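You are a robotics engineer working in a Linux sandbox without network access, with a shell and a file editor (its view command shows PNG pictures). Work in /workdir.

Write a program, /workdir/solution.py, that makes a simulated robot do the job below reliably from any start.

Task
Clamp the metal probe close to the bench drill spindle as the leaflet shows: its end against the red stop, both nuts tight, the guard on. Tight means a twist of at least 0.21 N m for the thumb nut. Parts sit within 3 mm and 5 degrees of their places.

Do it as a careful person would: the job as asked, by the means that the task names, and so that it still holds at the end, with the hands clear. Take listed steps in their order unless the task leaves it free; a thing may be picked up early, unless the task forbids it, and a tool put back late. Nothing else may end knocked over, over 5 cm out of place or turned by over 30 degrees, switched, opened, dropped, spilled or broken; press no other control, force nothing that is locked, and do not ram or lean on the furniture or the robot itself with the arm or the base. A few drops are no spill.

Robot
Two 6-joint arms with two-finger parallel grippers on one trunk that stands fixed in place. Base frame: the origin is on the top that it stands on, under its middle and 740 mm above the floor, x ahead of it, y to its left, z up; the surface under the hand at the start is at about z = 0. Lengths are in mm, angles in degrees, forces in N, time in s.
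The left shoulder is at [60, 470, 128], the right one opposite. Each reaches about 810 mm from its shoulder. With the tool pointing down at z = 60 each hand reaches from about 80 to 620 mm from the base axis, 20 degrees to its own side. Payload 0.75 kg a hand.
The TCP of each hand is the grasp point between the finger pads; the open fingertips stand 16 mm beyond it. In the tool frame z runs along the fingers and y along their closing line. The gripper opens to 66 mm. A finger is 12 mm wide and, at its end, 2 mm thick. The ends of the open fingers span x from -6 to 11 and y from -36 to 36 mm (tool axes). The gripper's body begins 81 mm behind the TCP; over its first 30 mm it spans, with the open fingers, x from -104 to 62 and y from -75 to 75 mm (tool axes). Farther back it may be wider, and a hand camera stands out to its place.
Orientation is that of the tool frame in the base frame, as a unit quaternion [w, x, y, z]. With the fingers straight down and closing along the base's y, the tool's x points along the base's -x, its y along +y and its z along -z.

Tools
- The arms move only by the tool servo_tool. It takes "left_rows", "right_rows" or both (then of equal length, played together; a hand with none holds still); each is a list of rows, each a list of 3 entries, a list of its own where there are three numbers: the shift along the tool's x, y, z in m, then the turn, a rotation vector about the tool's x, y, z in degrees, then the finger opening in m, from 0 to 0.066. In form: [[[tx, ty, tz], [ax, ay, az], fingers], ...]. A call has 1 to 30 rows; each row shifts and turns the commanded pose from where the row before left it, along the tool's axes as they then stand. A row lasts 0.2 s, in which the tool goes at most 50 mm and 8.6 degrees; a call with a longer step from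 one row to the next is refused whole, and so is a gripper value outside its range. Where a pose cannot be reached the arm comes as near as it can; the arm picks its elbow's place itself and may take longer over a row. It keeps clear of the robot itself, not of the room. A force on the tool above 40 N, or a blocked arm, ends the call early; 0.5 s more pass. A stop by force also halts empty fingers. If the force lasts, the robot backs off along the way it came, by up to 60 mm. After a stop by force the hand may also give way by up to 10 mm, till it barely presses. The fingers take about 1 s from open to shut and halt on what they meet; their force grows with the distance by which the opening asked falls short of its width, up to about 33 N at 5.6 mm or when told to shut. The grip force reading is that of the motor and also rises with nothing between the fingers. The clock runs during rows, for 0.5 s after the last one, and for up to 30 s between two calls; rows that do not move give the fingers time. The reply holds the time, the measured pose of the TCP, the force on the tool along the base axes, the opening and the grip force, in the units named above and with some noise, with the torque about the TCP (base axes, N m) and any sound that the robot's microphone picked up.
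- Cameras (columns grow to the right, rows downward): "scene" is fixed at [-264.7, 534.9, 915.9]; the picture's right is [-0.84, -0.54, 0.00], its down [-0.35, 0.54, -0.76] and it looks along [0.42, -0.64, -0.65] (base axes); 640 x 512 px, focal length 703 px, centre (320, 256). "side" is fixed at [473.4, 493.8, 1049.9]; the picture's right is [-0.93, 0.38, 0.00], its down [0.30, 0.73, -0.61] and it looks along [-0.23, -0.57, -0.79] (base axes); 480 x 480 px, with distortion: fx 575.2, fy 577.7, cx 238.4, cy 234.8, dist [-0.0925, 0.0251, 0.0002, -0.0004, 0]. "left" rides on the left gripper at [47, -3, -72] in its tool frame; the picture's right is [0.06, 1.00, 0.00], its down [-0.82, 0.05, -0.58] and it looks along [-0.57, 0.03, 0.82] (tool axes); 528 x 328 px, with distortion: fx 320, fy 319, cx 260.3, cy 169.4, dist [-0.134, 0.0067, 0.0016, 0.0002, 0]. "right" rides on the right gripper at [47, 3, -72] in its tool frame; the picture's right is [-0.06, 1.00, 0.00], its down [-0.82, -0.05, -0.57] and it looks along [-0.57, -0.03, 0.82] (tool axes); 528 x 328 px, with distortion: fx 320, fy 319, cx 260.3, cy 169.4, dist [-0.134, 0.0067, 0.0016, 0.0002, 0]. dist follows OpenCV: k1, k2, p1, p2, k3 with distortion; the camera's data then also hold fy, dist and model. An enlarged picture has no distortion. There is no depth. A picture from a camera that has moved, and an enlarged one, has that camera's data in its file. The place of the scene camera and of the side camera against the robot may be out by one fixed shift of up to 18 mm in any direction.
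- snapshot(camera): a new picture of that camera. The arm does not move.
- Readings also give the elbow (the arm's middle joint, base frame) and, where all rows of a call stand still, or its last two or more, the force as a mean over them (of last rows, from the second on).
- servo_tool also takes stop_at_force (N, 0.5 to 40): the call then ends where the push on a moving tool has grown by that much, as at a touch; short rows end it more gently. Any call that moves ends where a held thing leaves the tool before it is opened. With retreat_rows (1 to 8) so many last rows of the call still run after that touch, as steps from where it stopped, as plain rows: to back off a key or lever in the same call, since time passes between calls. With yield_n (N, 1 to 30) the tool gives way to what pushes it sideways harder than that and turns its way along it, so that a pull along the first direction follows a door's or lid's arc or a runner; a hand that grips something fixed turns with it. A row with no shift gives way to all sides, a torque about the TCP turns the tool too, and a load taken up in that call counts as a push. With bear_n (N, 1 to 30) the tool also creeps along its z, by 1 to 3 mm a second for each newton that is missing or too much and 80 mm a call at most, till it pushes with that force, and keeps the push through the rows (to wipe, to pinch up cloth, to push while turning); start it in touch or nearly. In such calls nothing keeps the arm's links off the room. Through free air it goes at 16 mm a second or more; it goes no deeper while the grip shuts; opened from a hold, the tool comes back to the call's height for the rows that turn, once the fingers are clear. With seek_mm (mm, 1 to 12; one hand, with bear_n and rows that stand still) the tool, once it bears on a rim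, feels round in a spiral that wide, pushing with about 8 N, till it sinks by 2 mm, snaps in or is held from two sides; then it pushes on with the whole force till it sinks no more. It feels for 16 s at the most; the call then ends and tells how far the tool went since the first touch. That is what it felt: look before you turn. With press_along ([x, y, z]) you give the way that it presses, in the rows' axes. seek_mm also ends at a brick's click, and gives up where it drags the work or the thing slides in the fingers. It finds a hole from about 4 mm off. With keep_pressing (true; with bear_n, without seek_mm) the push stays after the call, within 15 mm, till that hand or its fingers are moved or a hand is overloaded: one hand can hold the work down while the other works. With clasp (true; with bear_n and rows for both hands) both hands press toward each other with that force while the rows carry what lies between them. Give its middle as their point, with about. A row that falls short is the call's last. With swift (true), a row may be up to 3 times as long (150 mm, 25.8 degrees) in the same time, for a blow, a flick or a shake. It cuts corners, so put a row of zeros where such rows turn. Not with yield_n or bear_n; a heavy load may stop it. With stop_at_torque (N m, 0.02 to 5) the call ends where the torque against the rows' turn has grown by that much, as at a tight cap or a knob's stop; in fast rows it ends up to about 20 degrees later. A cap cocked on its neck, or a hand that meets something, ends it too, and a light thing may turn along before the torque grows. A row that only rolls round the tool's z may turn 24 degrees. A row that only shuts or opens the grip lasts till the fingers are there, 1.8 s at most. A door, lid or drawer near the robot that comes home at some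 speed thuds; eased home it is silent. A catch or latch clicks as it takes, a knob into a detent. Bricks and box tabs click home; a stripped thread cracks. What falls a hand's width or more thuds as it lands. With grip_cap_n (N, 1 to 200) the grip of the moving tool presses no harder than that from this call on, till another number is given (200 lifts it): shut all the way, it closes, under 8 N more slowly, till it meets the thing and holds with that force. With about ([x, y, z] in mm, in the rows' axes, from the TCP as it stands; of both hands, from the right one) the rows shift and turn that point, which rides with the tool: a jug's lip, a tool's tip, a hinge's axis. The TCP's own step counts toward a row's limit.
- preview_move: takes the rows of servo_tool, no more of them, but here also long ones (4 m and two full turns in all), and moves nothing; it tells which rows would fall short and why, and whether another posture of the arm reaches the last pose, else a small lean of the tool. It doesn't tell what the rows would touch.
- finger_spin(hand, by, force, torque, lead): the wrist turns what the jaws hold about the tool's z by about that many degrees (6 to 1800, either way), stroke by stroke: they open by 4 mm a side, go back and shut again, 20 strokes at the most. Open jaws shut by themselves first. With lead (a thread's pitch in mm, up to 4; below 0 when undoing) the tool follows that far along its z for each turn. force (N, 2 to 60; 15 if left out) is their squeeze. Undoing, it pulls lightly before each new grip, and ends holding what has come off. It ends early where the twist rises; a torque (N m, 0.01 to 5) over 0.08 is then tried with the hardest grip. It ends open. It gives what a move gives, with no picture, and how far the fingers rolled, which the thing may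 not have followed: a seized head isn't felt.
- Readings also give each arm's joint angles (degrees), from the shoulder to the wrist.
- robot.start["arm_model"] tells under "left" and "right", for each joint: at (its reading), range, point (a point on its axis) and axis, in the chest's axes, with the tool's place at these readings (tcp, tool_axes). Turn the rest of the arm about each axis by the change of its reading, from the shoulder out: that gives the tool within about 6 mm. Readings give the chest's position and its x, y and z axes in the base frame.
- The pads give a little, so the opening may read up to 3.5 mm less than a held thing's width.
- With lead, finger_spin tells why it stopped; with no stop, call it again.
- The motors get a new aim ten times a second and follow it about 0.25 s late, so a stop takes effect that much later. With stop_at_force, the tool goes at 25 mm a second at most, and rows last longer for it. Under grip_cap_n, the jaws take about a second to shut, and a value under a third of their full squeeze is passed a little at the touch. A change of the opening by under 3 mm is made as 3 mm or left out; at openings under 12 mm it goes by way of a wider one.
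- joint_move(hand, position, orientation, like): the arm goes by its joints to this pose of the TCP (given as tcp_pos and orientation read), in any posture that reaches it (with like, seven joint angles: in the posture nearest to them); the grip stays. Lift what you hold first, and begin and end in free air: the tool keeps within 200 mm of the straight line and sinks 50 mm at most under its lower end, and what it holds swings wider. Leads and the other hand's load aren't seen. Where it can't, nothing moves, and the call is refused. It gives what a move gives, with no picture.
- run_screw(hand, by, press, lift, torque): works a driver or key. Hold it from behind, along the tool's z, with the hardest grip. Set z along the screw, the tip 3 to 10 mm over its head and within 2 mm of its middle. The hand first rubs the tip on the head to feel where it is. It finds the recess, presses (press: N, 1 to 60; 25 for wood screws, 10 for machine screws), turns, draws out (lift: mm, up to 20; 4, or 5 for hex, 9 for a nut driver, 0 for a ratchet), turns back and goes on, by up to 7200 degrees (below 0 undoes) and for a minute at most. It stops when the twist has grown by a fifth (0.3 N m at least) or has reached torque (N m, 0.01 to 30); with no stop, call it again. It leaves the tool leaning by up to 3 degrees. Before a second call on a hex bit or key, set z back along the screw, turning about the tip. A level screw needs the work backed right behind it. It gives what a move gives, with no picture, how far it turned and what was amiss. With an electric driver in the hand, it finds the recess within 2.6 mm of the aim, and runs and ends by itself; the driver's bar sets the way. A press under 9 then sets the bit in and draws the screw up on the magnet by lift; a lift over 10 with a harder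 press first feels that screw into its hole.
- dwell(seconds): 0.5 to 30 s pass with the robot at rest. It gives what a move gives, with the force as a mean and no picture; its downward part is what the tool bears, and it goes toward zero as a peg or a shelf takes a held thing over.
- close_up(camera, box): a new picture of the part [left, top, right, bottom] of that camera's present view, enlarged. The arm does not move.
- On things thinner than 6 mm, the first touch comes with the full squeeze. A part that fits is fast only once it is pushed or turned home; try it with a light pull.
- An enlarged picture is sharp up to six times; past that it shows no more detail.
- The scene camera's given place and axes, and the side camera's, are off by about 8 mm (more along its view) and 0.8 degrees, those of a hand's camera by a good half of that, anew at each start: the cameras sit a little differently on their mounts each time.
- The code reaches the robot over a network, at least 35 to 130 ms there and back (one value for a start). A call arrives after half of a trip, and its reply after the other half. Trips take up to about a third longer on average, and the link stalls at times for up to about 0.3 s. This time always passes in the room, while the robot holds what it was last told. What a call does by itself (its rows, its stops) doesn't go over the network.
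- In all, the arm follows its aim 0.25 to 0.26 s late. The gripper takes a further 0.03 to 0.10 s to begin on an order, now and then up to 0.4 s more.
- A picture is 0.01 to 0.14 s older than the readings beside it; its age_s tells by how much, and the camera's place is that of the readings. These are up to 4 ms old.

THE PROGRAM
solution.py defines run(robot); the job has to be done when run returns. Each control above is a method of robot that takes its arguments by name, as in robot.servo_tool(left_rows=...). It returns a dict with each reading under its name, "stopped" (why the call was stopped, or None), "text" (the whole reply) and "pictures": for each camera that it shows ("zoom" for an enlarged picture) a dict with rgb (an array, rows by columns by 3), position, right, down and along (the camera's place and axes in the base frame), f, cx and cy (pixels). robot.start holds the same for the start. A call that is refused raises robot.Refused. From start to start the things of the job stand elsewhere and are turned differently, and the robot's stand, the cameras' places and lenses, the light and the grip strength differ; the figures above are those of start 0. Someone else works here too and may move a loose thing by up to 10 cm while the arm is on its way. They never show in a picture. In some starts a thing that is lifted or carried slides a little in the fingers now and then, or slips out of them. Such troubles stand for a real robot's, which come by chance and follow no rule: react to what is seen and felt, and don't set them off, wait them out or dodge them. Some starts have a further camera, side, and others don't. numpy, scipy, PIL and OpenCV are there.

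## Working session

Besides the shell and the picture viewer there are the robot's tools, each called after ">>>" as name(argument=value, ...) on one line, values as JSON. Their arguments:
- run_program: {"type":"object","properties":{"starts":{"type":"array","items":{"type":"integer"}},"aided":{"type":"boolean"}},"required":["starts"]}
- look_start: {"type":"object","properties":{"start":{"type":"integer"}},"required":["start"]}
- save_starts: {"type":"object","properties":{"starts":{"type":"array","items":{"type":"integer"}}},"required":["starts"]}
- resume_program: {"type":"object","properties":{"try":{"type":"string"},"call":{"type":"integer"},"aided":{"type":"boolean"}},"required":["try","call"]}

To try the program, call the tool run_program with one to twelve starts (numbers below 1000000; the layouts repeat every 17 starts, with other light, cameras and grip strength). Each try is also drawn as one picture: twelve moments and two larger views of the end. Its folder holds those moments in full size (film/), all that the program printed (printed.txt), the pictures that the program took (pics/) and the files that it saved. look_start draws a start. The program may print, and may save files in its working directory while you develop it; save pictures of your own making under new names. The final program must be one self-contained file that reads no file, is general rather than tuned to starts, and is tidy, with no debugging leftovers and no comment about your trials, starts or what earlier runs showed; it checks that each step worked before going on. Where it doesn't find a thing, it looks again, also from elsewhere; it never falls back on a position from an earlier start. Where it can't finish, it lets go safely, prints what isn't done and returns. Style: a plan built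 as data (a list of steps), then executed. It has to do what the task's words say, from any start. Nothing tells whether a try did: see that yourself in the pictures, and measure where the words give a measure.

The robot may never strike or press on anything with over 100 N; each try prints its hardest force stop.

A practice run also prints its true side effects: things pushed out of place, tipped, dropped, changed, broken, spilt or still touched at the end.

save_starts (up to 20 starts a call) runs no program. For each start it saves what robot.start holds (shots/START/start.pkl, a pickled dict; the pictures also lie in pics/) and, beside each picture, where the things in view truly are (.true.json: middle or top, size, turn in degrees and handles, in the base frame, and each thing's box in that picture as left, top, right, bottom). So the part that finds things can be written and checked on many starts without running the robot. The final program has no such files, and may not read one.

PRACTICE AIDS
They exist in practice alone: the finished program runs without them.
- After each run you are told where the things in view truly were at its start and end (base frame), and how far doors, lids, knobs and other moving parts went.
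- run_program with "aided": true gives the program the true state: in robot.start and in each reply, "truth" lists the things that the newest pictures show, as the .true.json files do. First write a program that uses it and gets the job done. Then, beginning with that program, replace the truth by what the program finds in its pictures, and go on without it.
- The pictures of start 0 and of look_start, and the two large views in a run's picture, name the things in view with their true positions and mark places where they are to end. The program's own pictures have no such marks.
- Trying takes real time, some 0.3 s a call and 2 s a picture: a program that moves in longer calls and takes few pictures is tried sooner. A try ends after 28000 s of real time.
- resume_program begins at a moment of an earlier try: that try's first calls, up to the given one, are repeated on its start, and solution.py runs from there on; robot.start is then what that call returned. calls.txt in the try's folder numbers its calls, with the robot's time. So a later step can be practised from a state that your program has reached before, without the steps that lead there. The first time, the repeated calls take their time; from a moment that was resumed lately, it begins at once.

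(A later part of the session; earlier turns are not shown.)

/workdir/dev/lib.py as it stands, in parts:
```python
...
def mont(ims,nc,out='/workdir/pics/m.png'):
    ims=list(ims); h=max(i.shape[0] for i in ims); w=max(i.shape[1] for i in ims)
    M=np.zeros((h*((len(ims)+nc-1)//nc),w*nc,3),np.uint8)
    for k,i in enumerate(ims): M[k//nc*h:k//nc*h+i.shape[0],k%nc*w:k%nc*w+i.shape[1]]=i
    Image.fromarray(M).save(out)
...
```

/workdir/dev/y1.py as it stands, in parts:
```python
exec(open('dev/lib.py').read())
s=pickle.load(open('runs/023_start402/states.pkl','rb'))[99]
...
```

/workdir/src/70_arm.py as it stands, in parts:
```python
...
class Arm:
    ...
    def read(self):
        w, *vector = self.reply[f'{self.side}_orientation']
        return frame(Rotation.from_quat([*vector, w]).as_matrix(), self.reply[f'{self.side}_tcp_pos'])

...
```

>>> run_program(starts=[412,413,414,415,416,417,418,419,420,421,422,423])

```text
start 412: the program ran to its end; ended at 1300 s after 775 calls; force stops 0; side effects: none; picture: runs/024_start412/film.png
truly, at the start (base frame, mm): probe cradle middle [111.0, -9.0, 12.0], turned -68.0 degrees; strap clamp middle [224.0, -387.0, 5.0], turned -105.0 degrees; clamp collar middle [203.0, -338.0, 5.0], turned 90.0 degrees; probe cradle middle [104.0, -144.0, 12.0], turned -61.0 degrees; strap clamp middle [117.0, -338.0, 5.0], turned -59.0 degrees; clamp collar middle [299.0, -452.0, 5.0], turned 57.0 degrees; end stop middle [271.0, -12.0, 18.0], turned 59.0 degrees; spark guard middle [445.0, -9.0, 29.0], turned -79.0 degrees; short metal probe middle [206.0, -239.0, 26.0], turned -91.0 degrees; thumb nut middle [430.0, -385.0, 10.0], turned 83.0 degrees; thumb nut middle [377.0, -431.0, 10.0], turned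 89.0 degrees; cylinder barrel middle [430.0, 485.0, 35.0], turned -90.0 degrees; rear head middle [237.0, 479.0, 12.0], turned -85.0 degrees; knurled bolt middle [401.0, 257.0, 67.0], turned 90.0 degrees; piston middle [420.0, 565.0, 56.0], turned -90.0 degrees; small probe rest middle [206.0, -239.0, 14.0], turned -91.0 degrees
truly, at the end (base frame, mm): probe cradle middle [310.0, -281.0, 28.0], turned -90.0 degrees; strap clamp middle [308.0, -194.0, 46.0], turned -89.0 degrees; clamp collar middle [311.0, -280.0, 56.0], turned -1.0 degrees; probe cradle middle [310.0, -195.0, 28.0], turned -90.0 degrees; strap clamp middle [309.0, -281.0, 46.0], turned -90.0 degrees; clamp collar middle [311.0, -194.0, 56.0], turned -154.0 degrees; end stop middle [330.0, -323.0, 34.0], turned 95.0 degrees; spark guard middle [286.0, -117.0, 45.0], turned 90.0 degrees; short metal probe middle [330.0, -222.0, 39.0], turned 90.0 degrees; thumb nut middle [311.0, -281.0, 70.0], turned -108.0 degrees; thumb nut middle [311.0, -195.0, 70.0], turned 48.0 degrees; cylinder barrel middle [430.0, 485.0, 35.0], turned -90.0 degrees; rear head middle [237.0, 479.0, 12.0], turned -85.0 degrees; knurled bolt middle [401.0, 257.0, 67.0], turned 90.0 degrees; piston middle [420.0, 565.0, 56.0], turned -90.0 degrees; small probe rest middle [206.0, -239.0, 14.0], turned -91.0 degrees
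Fit the end stop: the end stop is not where it was
Tighten the thumb nut by the drill: tight at 0.44 N m
Tighten the thumb nut by the end stop: tight at 0.52 N m
The probe is clamped and the guard is on.

start 413: the program ran to its end; ended at 1699 s after 943 calls; force stops 0; side effects: none; picture: runs/024_start413/film.png
truly, at the start (base frame, mm): probe cradle middle [198.0, 51.0, 12.0], turned -126.0 degrees; strap clamp middle [145.0, -371.0, 5.0], turned -83.0 degrees; clamp collar middle [254.0, -393.0, 5.0], turned 60.0 degrees; probe cradle middle [190.0, -71.0, 12.0], turned -107.0 degrees; strap clamp middle [193.0, -445.0, 5.0], turned -114.0 degrees; clamp collar middle [262.0, -491.0, 5.0], turned 69.0 degrees; end stop middle [294.0, -26.0, 18.0], turned 62.0 degrees; spark guard middle [415.0, 8.0, 29.0], turned -84.0 degrees; short metal probe middle [189.0, -204.0, 26.0], turned -85.0 degrees; thumb nut middle [407.0, -406.0, 10.0], turned 112.0 degrees; thumb nut middle [343.0, -440.0, 10.0], turned 114.0 degrees; cylinder barrel middle [430.0, 485.0, 35.0], turned -90.0 degrees; rear head middle [237.0, 479.0, 12.0], turned -85.0 degrees; knurled bolt middle [401.0, 257.0, 67.0], turned 90.0 degrees; piston middle [420.0, 565.0, 56.0], turned -90.0 degrees; knurled bolt middle [401.0, 212.0, 67.0], turned 90.0 degrees
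truly, at the end (base frame, mm): probe cradle middle [310.0, -195.0, 28.0], turned -90.0 degrees; strap clamp middle [309.0, -281.0, 46.0], turned -90.0 degrees; clamp collar middle [311.0, -195.0, 57.0], turned -84.0 degrees; probe cradle middle [310.0, -281.0, 28.0], turned -90.0 degrees; strap clamp middle [309.0, -195.0, 46.0], turned -90.0 degrees; clamp collar middle [312.0, -281.0, 57.0], turned 99.0 degrees; end stop middle [330.0, -323.0, 34.0], turned -85.0 degrees; spark guard middle [415.0, 8.0, 29.0], turned -84.0 degrees; short metal probe middle [330.0, -222.0, 40.0], turned 90.0 degrees; thumb nut middle [311.0, -195.0, 78.0], turned 141.0 degrees; thumb nut middle [332.0, -445.0, 12.0], turned 123.0 degrees; cylinder barrel middle [430.0, 485.0, 35.0], turned -90.0 degrees; rear head middle [237.0, 479.0, 12.0], turned -85.0 degrees; knurled bolt middle [401.0, 257.0, 67.0], turned 90.0 degrees; piston middle [420.0, 565.0, 56.0], turned -90.0 degrees; knurled bolt middle [401.0, 212.0, 67.0], turned 90.0 degrees
Put on the thumb nut by the end stop: the thumb nut slipped out of the fingers
Put on the thumb nut by the end stop: the thumb nut is not where it was
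Giving up: the thumb nut is not where it was
Not done: Put on the thumb nut by the end stop; See that the probe is at the stop; Tighten the thumb nut by the drill; Tighten the thumb nut by the end stop; Fit the guard

start 414: the program ran to its end; ended at 1437 s after 868 calls; force stops 0; side effects: none; picture: runs/024_start414/film.png
truly, at the start (base frame, mm): probe cradle middle [203.0, 56.0, 12.0], turned -105.0 degrees; strap clamp middle [94.0, -320.0, 5.0], turned -61.0 degrees; clamp collar middle [284.0, -404.0, 5.0], turned 127.0 degrees; probe cradle middle [86.0, -171.0, 12.0], turned -91.0 degrees; strap clamp middle [158.0, -378.0, 5.0], turned -90.0 degrees; clamp collar middle [222.0, -358.0, 5.0], turned 60.0 degrees; end stop middle [309.0, 24.0, 18.0], turned 96.0 degrees; spark guard middle [391.0, 13.0, 29.0], turned -98.0 degrees; short metal probe middle [205.0, -257.0, 26.0], turned -82.0 degrees; thumb nut middle [378.0, -409.0, 10.0], turned 77.0 degrees; thumb nut middle [420.0, -474.0, 10.0], turned 112.0 degrees; cylinder barrel middle [430.0, 485.0, 35.0], turned -90.0 degrees; rear head middle [237.0, 479.0, 12.0], turned -85.0 degrees; knurled bolt middle [401.0, 257.0, 67.0], turned 90.0 degrees; piston middle [420.0, 565.0, 56.0], turned -90.0 degrees; leaflet middle [577.0, -303.0, 133.0], turned -88.0 degrees
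truly, at the end (base frame, mm): probe cradle middle [310.0, -281.0, 28.0], turned -90.0 degrees; strap clamp middle [309.0, -195.0, 46.0], turned -90.0 degrees; clamp collar middle [312.0, -281.0, 56.0], turned -176.0 degrees; probe cradle middle [310.0, -195.0, 28.0], turned -90.0 degrees; strap clamp middle [309.0, -280.0, 46.0], turned -90.0 degrees; clamp collar middle [311.0, -194.0, 56.0], turned -166.0 degrees; end stop middle [330.0, -323.0, 34.0], turned -80.0 degrees; spark guard middle [286.0, -117.0, 45.0], turned -90.0 degrees; short metal probe middle [330.0, -222.0, 39.0], turned 90.0 degrees; thumb nut middle [311.0, -195.0, 70.0], turned 44.0 degrees; thumb nut middle [311.0, -281.0, 70.0], turned 103.0 degrees; cylinder barrel middle [430.0, 485.0, 35.0], turned -90.0 degrees; rear head middle [237.0, 479.0, 12.0], turned -85.0 degrees; knurled bolt middle [401.0, 257.0, 67.0], turned 90.0 degrees; piston middle [420.0, 565.0, 56.0], turned -90.0 degrees; knurled bolt middle [401.0, 212.0, 67.0], turned 90.0 degrees
Tighten the thumb nut by the drill: tight at 0.29 N m
Tighten the thumb nut by the end stop: tight at 0.34 N m
The probe is clamped and the guard is on.

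start 415: the program ran to its end; ended at 1265 s after 829 calls; force stops 0; side effects: none; picture: runs/024_start415/film.png
truly, at the start (base frame, mm): probe cradle middle [187.0, 49.0, 12.0], turned -99.0 degrees; strap clamp middle [196.0, -352.0, 5.0], turned -119.0 degrees; clamp collar middle [352.0, -407.0, 5.0], turned 99.0 degrees; probe cradle middle [209.0, -56.0, 12.0], turned -122.0 degrees; strap clamp middle [97.0, -347.0, 5.0], turned -102.0 degrees; clamp collar middle [198.0, -467.0, 5.0], turned 119.0 degrees; end stop middle [422.0, -27.0, 18.0], turned 105.0 degrees; spark guard middle [293.0, 18.0, 29.0], turned -119.0 degrees; short metal probe middle [143.0, -214.0, 26.0], turned -54.0 degrees; thumb nut middle [411.0, -413.0, 10.0], turned 88.0 degrees; thumb nut middle [304.0, -508.0, 10.0], turned 101.0 degrees; cylinder barrel middle [430.0, 485.0, 35.0], turned -90.0 degrees; rear head middle [237.0, 479.0, 12.0], turned -85.0 degrees; return spring middle [245.0, 560.0, 20.0], turned -90.0 degrees; leaflet middle [570.0, -306.0, 133.0], turned -87.0 degrees; knurled bolt middle [401.0, 257.0, 67.0], turned 90.0 degrees
truly, at the end (base frame, mm): probe cradle middle [310.0, -281.0, 28.0], turned -90.0 degrees; strap clamp middle [308.0, -195.0, 46.0], turned -90.0 degrees; clamp collar middle [311.0, -194.0, 56.0], turned 40.0 degrees; probe cradle middle [310.0, -195.0, 28.0], turned -90.0 degrees; strap clamp middle [309.0, -281.0, 46.0], turned -90.0 degrees; clamp collar middle [311.0, -281.0, 56.0], turned 73.0 degrees; end stop middle [330.0, -323.0, 34.0], turned -120.0 degrees; spark guard middle [286.0, -117.0, 45.0], turned -90.0 degrees; short metal probe middle [330.0, -221.0, 39.0], turned 90.0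 degrees; thumb nut middle [311.0, -281.0, 70.0], turned -102.0 degrees; thumb nut middle [311.0, -195.0, 70.0], turned -68.0 degrees; cylinder barrel middle [430.0, 485.0, 35.0], turned -90.0 degrees; rear head middle [237.0, 479.0, 12.0], turned -85.0 degrees; return spring middle [245.0, 560.0, 20.0], turned -90.0 degrees; leaflet middle [570.0, -306.0, 133.0], turned -87.0 degrees; knurled bolt middle [401.0, 257.0, 67.0], turned 90.0 degrees
Tighten the thumb nut by the drill: tight at 0.33 N m
Tighten the thumb nut by the end stop: tight at 0.42 N m
The probe is clamped and the guard is on.

start 416: the program ran to its end; ended at 1358 s after 875 calls; force stops 0; side effects: none; picture: runs/024_start416/film.png
truly, at the start (base frame, mm): probe cradle middle [279.0, 65.0, 12.0], turned -79.0 degrees; strap clamp middle [203.0, -381.0, 5.0], turned -101.0 degrees; clamp collar middle [229.0, -424.0, 5.0], turned 90.0 degrees; probe cradle middle [212.0, 10.0, 12.0], turned -100.0 degrees; strap clamp middle [337.0, -496.0, 5.0], turned -90.0 degrees; clamp collar middle [280.0, -424.0, 5.0], turned 54.0 degrees; end stop middle [399.0, 15.0, 18.0], turned 93.0 degrees; spark guard middle [298.0, -2.0, 29.0], turned -92.0 degrees; short metal probe middle [155.0, -198.0, 26.0], turned -81.0 degrees; thumb nut middle [355.0, -394.0, 10.0], turned 67.0 degrees; thumb nut middle [436.0, -463.0, 10.0], turned 92.0 degrees; cylinder barrel middle [430.0, 485.0, 35.0], turned -90.0 degrees; rear head middle [237.0, 479.0, 12.0], turned -85.0 degrees; return spring middle [245.0, 560.0, 20.0], turned -90.0 degrees; knurled bolt middle [401.0, 257.0, 67.0], turned 90.0 degrees; piston middle [420.0, 565.0, 56.0], turned -90.0 degrees
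truly, at the end (base frame, mm): probe cradle middle [310.0, -195.0, 28.0], turned -90.0 degrees; strap clamp middle [309.0, -280.0, 46.0], turned -89.0 degrees; clamp collar middle [311.0, -281.0, 56.0], turned 89.0 degrees; probe cradle middle [310.0, -281.0, 28.0], turned -90.0 degrees; strap clamp middle [309.0, -195.0, 46.0], turned -90.0 degrees; clamp collar middle [311.0, -194.0, 56.0], turned -164.0 degrees; end stop middle [330.0, -323.0, 34.0], turned -132.0 degrees; spark guard middle [286.0, -117.0, 45.0], turned -90.0 degrees; short metal probe middle [330.0, -222.0, 39.0], turned 90.0 degrees; thumb nut middle [311.0, -281.0, 70.0], turned -140.0 degrees; thumb nut middle [311.0, -195.0, 70.0], turned 110.0 degrees; cylinder barrel middle [430.0, 485.0, 35.0], turned -90.0 degrees; rear head middle [237.0, 479.0, 12.0], turned -85.0 degrees; return spring middle [245.0, 560.0, 20.0], turned -90.0 degrees; knurled bolt middle [401.0, 257.0, 67.0], turned 90.0 degrees; piston middle [420.0, 565.0, 56.0], turned -90.0 degrees
Tighten the thumb nut by the drill: tight at 0.23 N m
Tighten the thumb nut by the end stop: tight at 0.29 N m
The probe is clamped and the guard is on.

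start 417: the program ran to its end; ended at 1252 s after 735 calls; force stops 0; side effects: none; picture: runs/024_start417/film.png
truly, at the start (base frame, mm): probe cradle middle [316.0, 92.0, 12.0], turned -93.0 degrees; strap clamp middle [187.0, -310.0, 5.0], turned -113.0 degrees; clamp collar middle [230.0, -423.0, 5.0], turned 111.0 degrees; probe cradle middle [117.0, -148.0, 12.0], turned -59.0 degrees; strap clamp middle [216.0, -492.0, 5.0], turned -110.0 degrees; clamp collar middle [322.0, -436.0, 5.0], turned 114.0 degrees; end stop middle [215.0, -36.0, 18.0], turned 101.0 degrees; spark guard middle [294.0, 15.0, 29.0], turned -94.0 degrees; short metal probe middle [207.0, -181.0, 26.0], turned -94.0 degrees; thumb nut middle [404.0, -386.0, 10.0], turned 82.0 degrees; thumb nut middle [293.0, -496.0, 10.0], turned 64.0 degrees; cylinder barrel middle [430.0, 485.0, 35.0], turned -90.0 degrees; rear head middle [237.0, 479.0, 12.0], turned -85.0 degrees; knurled bolt middle [401.0, 257.0, 67.0], turned 90.0 degrees; piston middle [420.0, 565.0, 56.0], turned -90.0 degrees; knurled bolt middle [401.0, 212.0, 67.0], turned 90.0 degrees
truly, at the end (base frame, mm): probe cradle middle [310.0, -281.0, 28.0], turned -90.0 degrees; strap clamp middle [309.0, -195.0, 46.0], turned -89.0 degrees; clamp collar middle [312.0, -280.0, 56.0], turned 23.0 degrees; probe cradle middle [310.0, -195.0, 28.0], turned -90.0 degrees; strap clamp middle [309.0, -280.0, 46.0], turned -89.0 degrees; clamp collar middle [311.0, -195.0, 56.0], turned -74.0 degrees; end stop middle [330.0, -323.0, 34.0], turned -20.0 degrees; spark guard middle [286.0, -117.0, 45.0], turned -90.0 degrees; short metal probe middle [330.0, -221.0, 39.0], turned -90.0 degrees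; thumb nut middle [311.0, -195.0, 70.0], turned 58.0 degrees; thumb nut middle [311.0, -281.0, 70.0], turned 96.0 degrees; cylinder barrel middle [430.0, 485.0, 35.0], turned -90.0 degrees; rear head middle [237.0, 479.0, 12.0], turned -85.0 degrees; knurled bolt middle [401.0, 257.0, 67.0], turned 90.0 degrees; piston middle [420.0, 565.0, 56.0], turned -90.0 degrees; knurled bolt middle [401.0, 212.0, 67.0], turned 90.0 degrees
Fit the collar by the end stop: the fingers missed the collar
Fit the collar by the end stop: the collar is not where it was
Tighten the thumb nut by the drill: tight at 0.37 N m
Tighten the thumb nut by the end stop: tight at 0.36 N m
The probe is clamped and the guard is on.

start 418: the program ran to its end; ended at 1147 s after 732 calls; force stops 0; side effects: none; picture: runs/024_start418/film.png
truly, at the start (base frame, mm): probe cradle middle [279.0, 23.0, 12.0], turned -98.0 degrees; strap clamp middle [144.0, -342.0, 5.0], turned -59.0 degrees; clamp collar middle [423.0, -280.0, 5.0], turned 83.0 degrees; probe cradle middle [194.0, -50.0, 12.0], turned -80.0 degrees; strap clamp middle [203.0, -451.0, 5.0], turned -52.0 degrees; clamp collar middle [338.0, -457.0, 5.0], turned 57.0 degrees; end stop middle [315.0, -23.0, 18.0], turned 91.0 degrees; spark guard middle [429.0, 7.0, 29.0], turned -86.0 degrees; short metal probe middle [176.0, -181.0, 26.0], turned -110.0 degrees; thumb nut middle [365.0, -409.0, 10.0], turned 115.0 degrees; thumb nut middle [428.0, -387.0, 10.0], turned 72.0 degrees; cylinder barrel middle [430.0, 485.0, 35.0], turned -90.0 degrees; rear head middle [237.0, 479.0, 12.0], turned -85.0 degrees; return spring middle [245.0, 560.0, 20.0], turned -90.0 degrees; knurled bolt middle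 [401.0, 257.0, 67.0], turned 90.0 degrees; piston middle [420.0, 565.0, 56.0], turned -90.0 degrees
truly, at the end (base frame, mm): probe cradle middle [310.0, -195.0, 28.0], turned -90.0 degrees; strap clamp middle [309.0, -280.0, 46.0], turned -89.0 degrees; probe cradle middle [310.0, -281.0, 28.0], turned -90.0 degrees; strap clamp middle [308.0, -194.0, 46.0], turned -90.0 degrees; clamp collar middle [311.0, -194.0, 56.0], turned -48.0 degrees; end stop middle [330.0, -323.0, 34.0], turned -27.0 degrees; spark guard middle [286.0, -117.0, 45.0], turned -91.0 degrees; short metal probe middle [330.0, -221.0, 39.0], turned 90.0 degrees; thumb nut middle [311.0, -195.0, 70.0], turned 96.0 degrees; thumb nut middle [311.0, -281.0, 70.0], turned -98.0 degrees; cylinder barrel middle [430.0, 485.0, 35.0], turned -90.0 degrees; rear head middle [237.0, 479.0, 12.0], turned -85.0 degrees; return spring middle [245.0, 560.0, 20.0], turned -90.0 degrees; knurled bolt middle [401.0, 257.0, 67.0], turned 90.0 degrees; piston middle [420.0, 565.0, 56.0], turned -90.0 degrees; knurled bolt middle [401.0, 212.0, 67.0], turned 90.0 degrees
Tighten the thumb nut by the drill: tight at 0.35 N m
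Tighten the thumb nut by the end stop: tight at 0.54 N m
The probe is clamped and the guard is on.

start 419: the program ran to its end; ended at 1452 s after 867 calls; force stops 0; side effects: none; picture: runs/024_start419/film.png
truly, at the start (base frame, mm): probe cradle middle [263.0, 63.0, 12.0], turned -49.0 degrees; strap clamp middle [200.0, -363.0, 5.0], turned -82.0 degrees; clamp collar middle [221.0, -274.0, 5.0], turned 81.0 degrees; probe cradle middle [141.0, -38.0, 12.0], turned -113.0 degrees; strap clamp middle [189.0, -445.0, 5.0], turned -94.0 degrees; clamp collar middle [370.0, -395.0, 5.0], turned 70.0 degrees; end stop middle [257.0, -15.0, 18.0], turned 96.0 degrees; spark guard middle [354.0, -5.0, 29.0], turned -75.0 degrees; short metal probe middle [145.0, -230.0, 26.0], turned -100.0 degrees; thumb nut middle [424.0, -351.0, 10.0], turned 87.0 degrees; thumb nut middle [411.0, -484.0, 10.0], turned 112.0 degrees; cylinder barrel middle [430.0, 485.0, 35.0], turned -90.0 degrees; rear head middle [237.0, 479.0, 12.0], turned -85.0 degrees; knurled bolt middle [401.0, 257.0, 67.0], turned 90.0 degrees; return spring middle [245.0, 560.0, 20.0], turned -90.0 degrees; piston middle [420.0, 565.0, 56.0], turned -90.0 degrees
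truly, at the end (base frame, mm): probe cradle middle [310.0, -195.0, 28.0], turned -90.0 degrees; strap clamp middle [309.0, -194.0, 46.0], turned -90.0 degrees; clamp collar middle [312.0, -280.0, 56.0], turned -128.0 degrees; probe cradle middle [310.0, -281.0, 28.0], turned -90.0 degrees; strap clamp middle [309.0, -280.0, 46.0], turned -89.0 degrees; clamp collar middle [311.0, -194.0, 56.0], turned 16.0 degrees; end stop middle [330.0, -323.0, 34.0], turned -41.0 degrees; spark guard middle [286.0, -117.0, 45.0], turned -91.0 degrees; short metal probe middle [330.0, -222.0, 39.0], turned 90.0 degrees; thumb nut middle [311.0, -281.0, 70.0], turned 120.0 degrees; thumb nut middle [311.0, -195.0, 70.0], turned 134.0 degrees; cylinder barrel middle [430.0, 485.0, 35.0], turned -90.0 degrees; knurled bolt middle [401.0, 257.0, 67.0], turned 90.0 degrees; rear head middle [237.0, 479.0, 12.0], turned -85.0 degrees; return spring middle [245.0, 560.0, 20.0], turned -90.0 degrees; piston middle [420.0, 565.0, 56.0], turned -90.0 degrees
Fit the strap by the end stop: the strap has slid too far in the fingers
Tighten the thumb nut by the drill: tight at 0.23 N m
Tighten the thumb nut by the end stop: tight at 0.35 N m
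The probe is clamped and the guard is on.

start 420: the program ran to its end; ended at 1211 s after 768 calls; force stops 0; side effects: none; picture: runs/024_start420/film.png
truly, at the start (base frame, mm): probe cradle middle [234.0, 65.0, 12.0], turned -63.0 degrees; strap clamp middle [226.0, -388.0, 5.0], turned -88.0 degrees; clamp collar middle [290.0, -397.0, 5.0], turned 77.0 degrees; probe cradle middle [170.0, -96.0, 12.0], turned -89.0 degrees; strap clamp middle [239.0, -499.0, 5.0], turned -107.0 degrees; clamp collar middle [276.0, -436.0, 5.0], turned 72.0 degrees; end stop middle [240.0, -50.0, 18.0], turned 115.0 degrees; spark guard middle [352.0, 9.0, 29.0], turned -49.0 degrees; short metal probe middle [169.0, -271.0, 26.0], turned -122.0 degrees; thumb nut middle [347.0, -403.0, 10.0], turned 69.0 degrees; thumb nut middle [336.0, -475.0, 10.0], turned 109.0 degrees; cylinder barrel middle [430.0, 485.0, 35.0], turned -90.0 degrees; rear head middle [237.0, 479.0, 12.0], turned -85.0 degrees; return spring middle [245.0, 560.0, 20.0], turned -90.0 degrees; knurled bolt middle [401.0, 257.0, 67.0], turned 90.0 degrees; piston middle [420.0, 565.0, 56.0], turned -90.0 degrees
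truly, at the end (base frame, mm): probe cradle middle [310.0, -281.0, 28.0], turned -90.0 degrees; strap clamp middle [309.0, -280.0, 46.0], turned -88.0 degrees; clamp collar middle [311.0, -194.0, 56.0], turned -89.0 degrees; probe cradle middle [310.0, -195.0, 28.0], turned -90.0 degrees; strap clamp middle [309.0, -195.0, 46.0], turned -90.0 degrees; clamp collar middle [311.0, -280.0, 56.0], turned 43.0 degrees; end stop middle [330.0, -323.0, 34.0], turned -50.0 degrees; spark guard middle [286.0, -117.0, 45.0], turned 90.0 degrees; short metal probe middle [330.0, -221.0, 39.0], turned 90.0 degrees; thumb nut middle [311.0, -281.0, 70.0], turned -107.0 degrees; thumb nut middle [311.0, -195.0, 70.0], turned 71.0 degrees; cylinder barrel middle [430.0, 485.0, 35.0], turned -90.0 degrees; rear head middle [237.0, 479.0, 12.0], turned -85.0 degrees; return spring middle [245.0, 560.0, 20.0], turned -90.0 degrees; knurled bolt middle [401.0, 257.0, 67.0], turned 90.0 degrees; piston middle [420.0, 565.0, 56.0], turned -90.0 degrees
Tighten the thumb nut by the drill: tight at 0.29 N m
Tighten the thumb nut by the end stop: tight at 0.32 N m
The probe is clamped and the guard is on.

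start 421: the program ran to its end; ended at 1376 s after 822 calls; force stops 0; side effects: none; picture: runs/024_start421/film.png
truly, at the start (base frame, mm): probe cradle middle [232.0, 31.0, 12.0], turned -90.0 degrees; strap clamp middle [195.0, -386.0, 5.0], turned -87.0 degrees; clamp collar middle [345.0, -434.0, 5.0], turned 65.0 degrees; probe cradle middle [192.0, -33.0, 12.0], turned -67.0 degrees; strap clamp middle [224.0, -499.0, 5.0], turned -104.0 degrees; clamp collar middle [318.0, -497.0, 5.0], turned 88.0 degrees; spark guard middle [337.0, 28.0, 29.0], turned -59.0 degrees; short metal probe middle [148.0, -228.0, 26.0], turned -108.0 degrees; thumb nut middle [401.0, -402.0, 10.0], turned 117.0 degrees; thumb nut middle [396.0, -497.0, 10.0], turned 68.0 degrees; cylinder barrel middle [430.0, 485.0, 35.0], turned -90.0 degrees; rear head middle [237.0, 479.0, 12.0], turned -85.0 degrees; return spring middle [245.0, 560.0, 20.0], turned -90.0 degrees; knurled bolt middle [401.0, 257.0, 67.0], turned 90.0 degrees; piston middle [420.0, 565.0, 56.0], turned -90.0 degrees; leaflet middle [565.0, -309.0, 133.0], turned -88.0 degrees
truly, at the end (base frame, mm): probe cradle middle [310.0, -281.0, 28.0], turned -90.0 degrees; strap clamp middle [309.0, -280.0, 46.0], turned -89.0 degrees; clamp collar middle [311.0, -194.0, 56.0], turned 6.0 degrees; probe cradle middle [310.0, -195.0, 28.0], turned -90.0 degrees; strap clamp middle [309.0, -194.0, 46.0], turned -90.0 degrees; clamp collar middle [312.0, -280.0, 56.0], turned 61.0 degrees; end stop middle [330.0, -322.0, 34.0], turned -152.0 degrees; spark guard middle [286.0, -117.0, 45.0], turned -90.0 degrees; short metal probe middle [330.0, -220.0, 39.0], turned 90.0 degrees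; thumb nut middle [311.0, -195.0, 70.0], turned 93.0 degrees; thumb nut middle [311.0, -281.0, 70.0], turned -123.0 degrees; cylinder barrel middle [430.0, 485.0, 35.0], turned -90.0 degrees; rear head middle [237.0, 479.0, 12.0], turned -85.0 degrees; return spring middle [245.0, 560.0, 20.0], turned -90.0 degrees; knurled bolt middle [401.0, 257.0, 67.0], turned 90.0 degrees; piston middle [420.0, 565.0, 56.0], turned -90.0 degrees
Tighten the thumb nut by the drill: tight at 0.34 N m
Tighten the thumb nut by the end stop: tight at 0.42 N m
The probe is clamped and the guard is on.

start 422: the program ran to its end; ended at 1382 s after 918 calls; force stops 0; side effects: none; picture: runs/024_start422/film.png
truly, at the start (base frame, mm): probe cradle middle [128.0, -33.0, 12.0], turned -91.0 degrees; strap clamp middle [105.0, -338.0, 5.0], turned -93.0 degrees; clamp collar middle [230.0, -346.0, 5.0], turned 74.0 degrees; probe cradle middle [97.0, -138.0, 12.0], turned -88.0 degrees; strap clamp middle [210.0, -401.0, 5.0], turned -88.0 degrees; clamp collar middle [209.0, -474.0, 5.0], turned 77.0 degrees; end stop middle [275.0, -12.0, 18.0], turned 120.0 degrees; spark guard middle [361.0, 17.0, 29.0], turned -75.0 degrees; short metal probe middle [192.0, -241.0, 26.0], turned -81.0 degrees; thumb nut middle [388.0, -384.0, 10.0], turned 91.0 degrees; thumb nut middle [353.0, -448.0, 10.0], turned 82.0 degrees; cylinder barrel middle [430.0, 485.0, 35.0], turned -90.0 degrees; rear head middle [237.0, 479.0, 12.0], turned -85.0 degrees; return spring middle [245.0, 560.0, 20.0], turned -90.0 degrees; knurled bolt middle [401.0, 257.0, 67.0], turned 90.0 degrees; small probe rest middle [192.0, -241.0, 14.0], turned -81.0 degrees
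truly, at the end (base frame, mm): probe cradle middle [310.0, -281.0, 28.0], turned -90.0 degrees; strap clamp middle [309.0, -281.0, 46.0], turned -90.0 degrees; clamp collar middle [311.0, -195.0, 56.0], turned -105.0 degrees; probe cradle middle [310.0, -195.0, 28.0], turned -90.0 degrees; strap clamp middle [309.0, -195.0, 46.0], turned -90.0 degrees; clamp collar middle [311.0, -281.0, 56.0], turned 62.0 degrees; end stop middle [330.0, -323.0, 34.0], turned 15.0 degrees; spark guard middle [286.0, -117.0, 45.0], turned -91.0 degrees; short metal probe middle [330.0, -222.0, 39.0], turned 90.0 degrees; thumb nut middle [311.0, -281.0, 70.0], turned -106.0 degrees; thumb nut middle [311.0, -195.0, 70.0], turned 69.0 degrees; cylinder barrel middle [430.0, 485.0, 35.0], turned -90.0 degrees; rear head middle [237.0, 479.0, 12.0], turned -85.0 degrees; return spring middle [245.0, 560.0, 20.0], turned -90.0 degrees; knurled bolt middle [401.0, 257.0, 67.0], turned 90.0 degrees; piston middle [420.0, 565.0, 56.0], turned -90.0 degrees
Fit the cradle by the drill: the cradle is not where it was
Tighten the thumb nut by the drill: tight at 0.34 N m
Tighten the thumb nut by the end stop: tight at 0.36 N m
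The probe is clamped and the guard is on.

start 423: the program ran to its end; ended at 1123 s after 702 calls; force stops 0; side effects: none; picture: runs/024_start423/film.png
truly, at the start (base frame, mm): probe cradle middle [219.0, 51.0, 12.0], turned -85.0 degrees; strap clamp middle [110.0, -329.0, 5.0], turned -88.0 degrees; clamp collar middle [189.0, -355.0, 5.0], turned 60.0 degrees; probe cradle middle [201.0, -68.0, 12.0], turned -118.0 degrees; strap clamp middle [213.0, -415.0, 5.0], turned -49.0 degrees; clamp collar middle [288.0, -452.0, 5.0], turned 122.0 degrees; end stop middle [244.0, -4.0, 18.0], turned 97.0 degrees; spark guard middle [332.0, 15.0, 29.0], turned -82.0 degrees; short metal probe middle [146.0, -201.0, 26.0], turned -62.0 degrees; thumb nut middle [344.0, -400.0, 10.0], turned 93.0 degrees; thumb nut middle [325.0, -498.0, 10.0], turned 78.0 degrees; cylinder barrel middle [430.0, 485.0, 35.0], turned -90.0 degrees; rear head middle [237.0, 479.0, 12.0], turned -85.0 degrees; knurled bolt middle [401.0, 257.0, 67.0], turned 90.0 degrees; piston middle [420.0, 565.0, 56.0], turned -90.0 degrees; leaflet middle [544.0, -288.0, 133.0], turned -82.0 degrees
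truly, at the end (base frame, mm): probe cradle middle [310.0, -195.0, 28.0], turned -90.0 degrees; strap clamp middle [308.0, -281.0, 46.0], turned -90.0 degrees; clamp collar middle [311.0, -281.0, 56.0], turned -30.0 degrees; probe cradle middle [310.0, -281.0, 28.0], turned -90.0 degrees; strap clamp middle [309.0, -195.0, 46.0], turned -90.0 degrees; clamp collar middle [311.0, -194.0, 56.0], turned 32.0 degrees; end stop middle [330.0, -323.0, 34.0], turned -71.0 degrees; spark guard middle [286.0, -117.0, 45.0], turned -90.0 degrees; short metal probe middle [330.0, -222.0, 39.0], turned 90.0 degrees; thumb nut middle [311.0, -281.0, 70.0], turned -135.0 degrees; thumb nut middle [311.0, -195.0, 70.0], turned -93.0 degrees; cylinder barrel middle [430.0, 485.0, 35.0], turned -90.0 degrees; rear head middle [237.0, 479.0, 12.0], turned -85.0 degrees; knurled bolt middle [401.0, 257.0, 67.0], turned 90.0 degrees; piston middle [420.0, 565.0, 56.0], turned -90.0 degrees; leaflet middle [544.0, -288.0, 133.0], turned -82.0 degrees
Tighten the thumb nut by the drill: tight at 0.40 N m
Tighten the thumb nut by the end stop: tight at 0.46 N m
The probe is clamped and the guard is on.
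```

```bash
cd /workdir; ls runs/024_start413/pics | wc -l; ls runs/024_start413/pics | grep png | sed -n '150,215p' | tr '\n' ' '; grep -nE 'snapshot|close_up' runs/024_start413/calls.txt | sed -n '150,215p' | awk '{printf "%s:%s ", $2,substr($4,1,1)}'; cat runs/024_start413/printed.txt
```

```text
736
512_zoom.png 514_right.png 515_zoom.png 517_right.png 518_zoom.png 524_right.png 525_zoom.png 527_right.png 528_zoom.png 531_right.png 532_zoom.png 540_right.png 542_right.png 543_zoom.png 545_right.png 547_right.png 548_zoom.png 551_right.png 552_zoom.png 554_right.png 555_zoom.png 557_right.png 559_right.png 561_right.png 563_right.png 565_right.png 567_right.png 569_right.png 572_right.png 574_right.png 576_right.png 578_right.png 580_right.png 582_right.png 584_right.png 586_right.png 588_right.png 590_right.png 593_right.png 595_right.png 597_right.png 599_right.png 601_right.png 604_right.png 607_right.png 610_right.png 613_right.png 615_right.png 617_right.png 619_right.png 622_right.png 623_zoom.png 625_right.png 626_zoom.png 628_right.png 630_right.png 632_right.png 635_right.png 640_right.png 643_right.png 645_right.png 647_right.png 649_right.png 651_right.png 653_right.png 656_right.png 581.6:s 581.6:c 586.5:s 586.6:c 588.9:s 589.0:c 602.9:s 606.7:s 607.0:c 610.8:s 614.5:s 614.7:c 623.4:s 623.6:c 627.3:s 627.7:c 632.5:s 635.3:s 639.1:s 641.6:s 645.2:s 648.9:s 654.5:s 656.7:s 659.5:s 662.3:s 666.4:s 669.5:s 673.9:s 678.5:s 682.0:s 686.0:s 689.4:s 692.6:s 698.6:s 705.3:s 710.0:s 714.9:s 723.6:s 731.1:s 739.8:s 748.2:s 754.1:s 760.3:s 764.6:s 771.8:s 772.1:c 774.8:s 775.0:c 783.5:s 790.7:s 797.8:s 807.6:s 821.8:s 831.9:s 835.3:s 838.6:s 843.5:s 849.3:s 854.5:s 857.9:s 861.0:s 866.8:s 871.7:s 875.1:s 879.9:s Put on the thumb nut by the end stop: the thumb nut slipped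 out of the fingers
Put on the thumb nut by the end stop: the thumb nut is not where it was
Giving up: the thumb nut is not where it was
Not done: Put on the thumb nut by the end stop; See that the probe is at the stop; Tighten the thumb nut by the drill; Tighten the thumb nut by the end stop; Fit the guard
```

View /workdir/runs/024_start413/film.png

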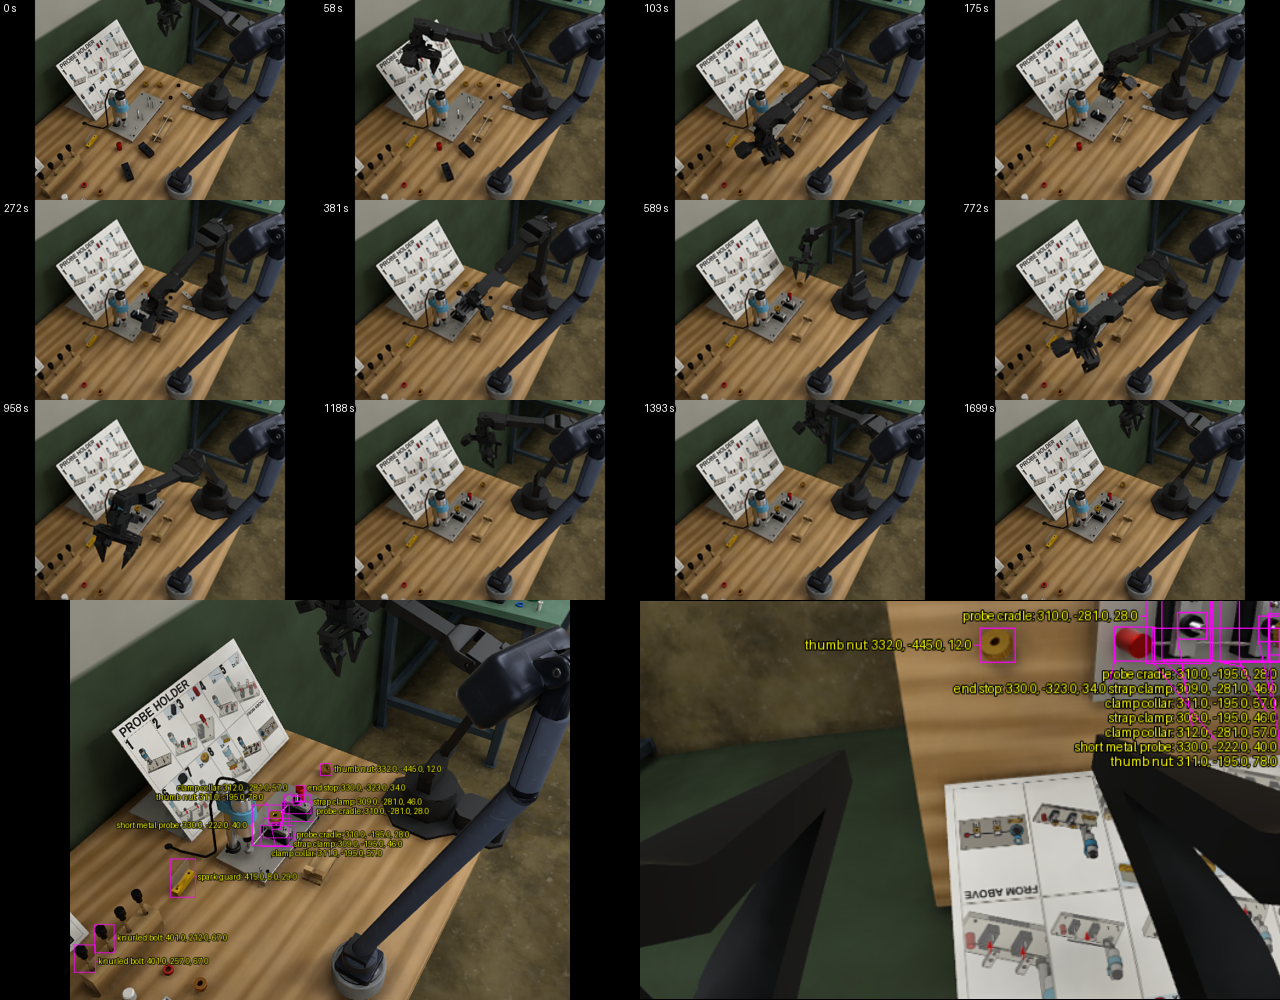

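```bash
cd /workdir; python3 - <<'EOF'
exec(open('dev/lib.py').read())
names='531_right 532_zoom 540_right 542_right 543_zoom 545_right 547_right 548_zoom 551_right 552_zoom 554_right 555_zoom'.split()
ims=[]
for n in names:
    im=np.array(Image.open(f'runs/024_start413/pics/{n}.png').convert('RGB')); im=cv2.resize(im,(528,328))[::-1,::-1].copy()
    cv2.putText(im,n,(5,20),0,0.6,(255,255,255),1); ims.append(im)
mont(ims,3)
EOF
cat runs/024_start413/pics/542_right.json; cat runs/024_start413/pics/543_zoom.json
```

```text
{"position": [274.4, -393.6, 175.8], "right": [0.6793, 0.7329, -0.0368], "down": [0.6054, -0.5314, 0.5925], "along": [0.4147, -0.4248, -0.8048], "f": 320.0, "cx": 260.3, "cy": 169.4, "fy": 319.0, "dist": [-0.134, 0.0067, 0.0016, 0.0002, 0], "model": "radial", "age_s": 0.036}{"position": [274.4, -393.6, 175.8], "right": [0.6793, 0.733, -0.0367], "down": [0.6054, -0.5314, 0.5925], "along": [0.4147, -0.4247, -0.8048], "f": 1349.8, "cx": 230.5, "cy": 376.7, "age_s": 0.039}
```

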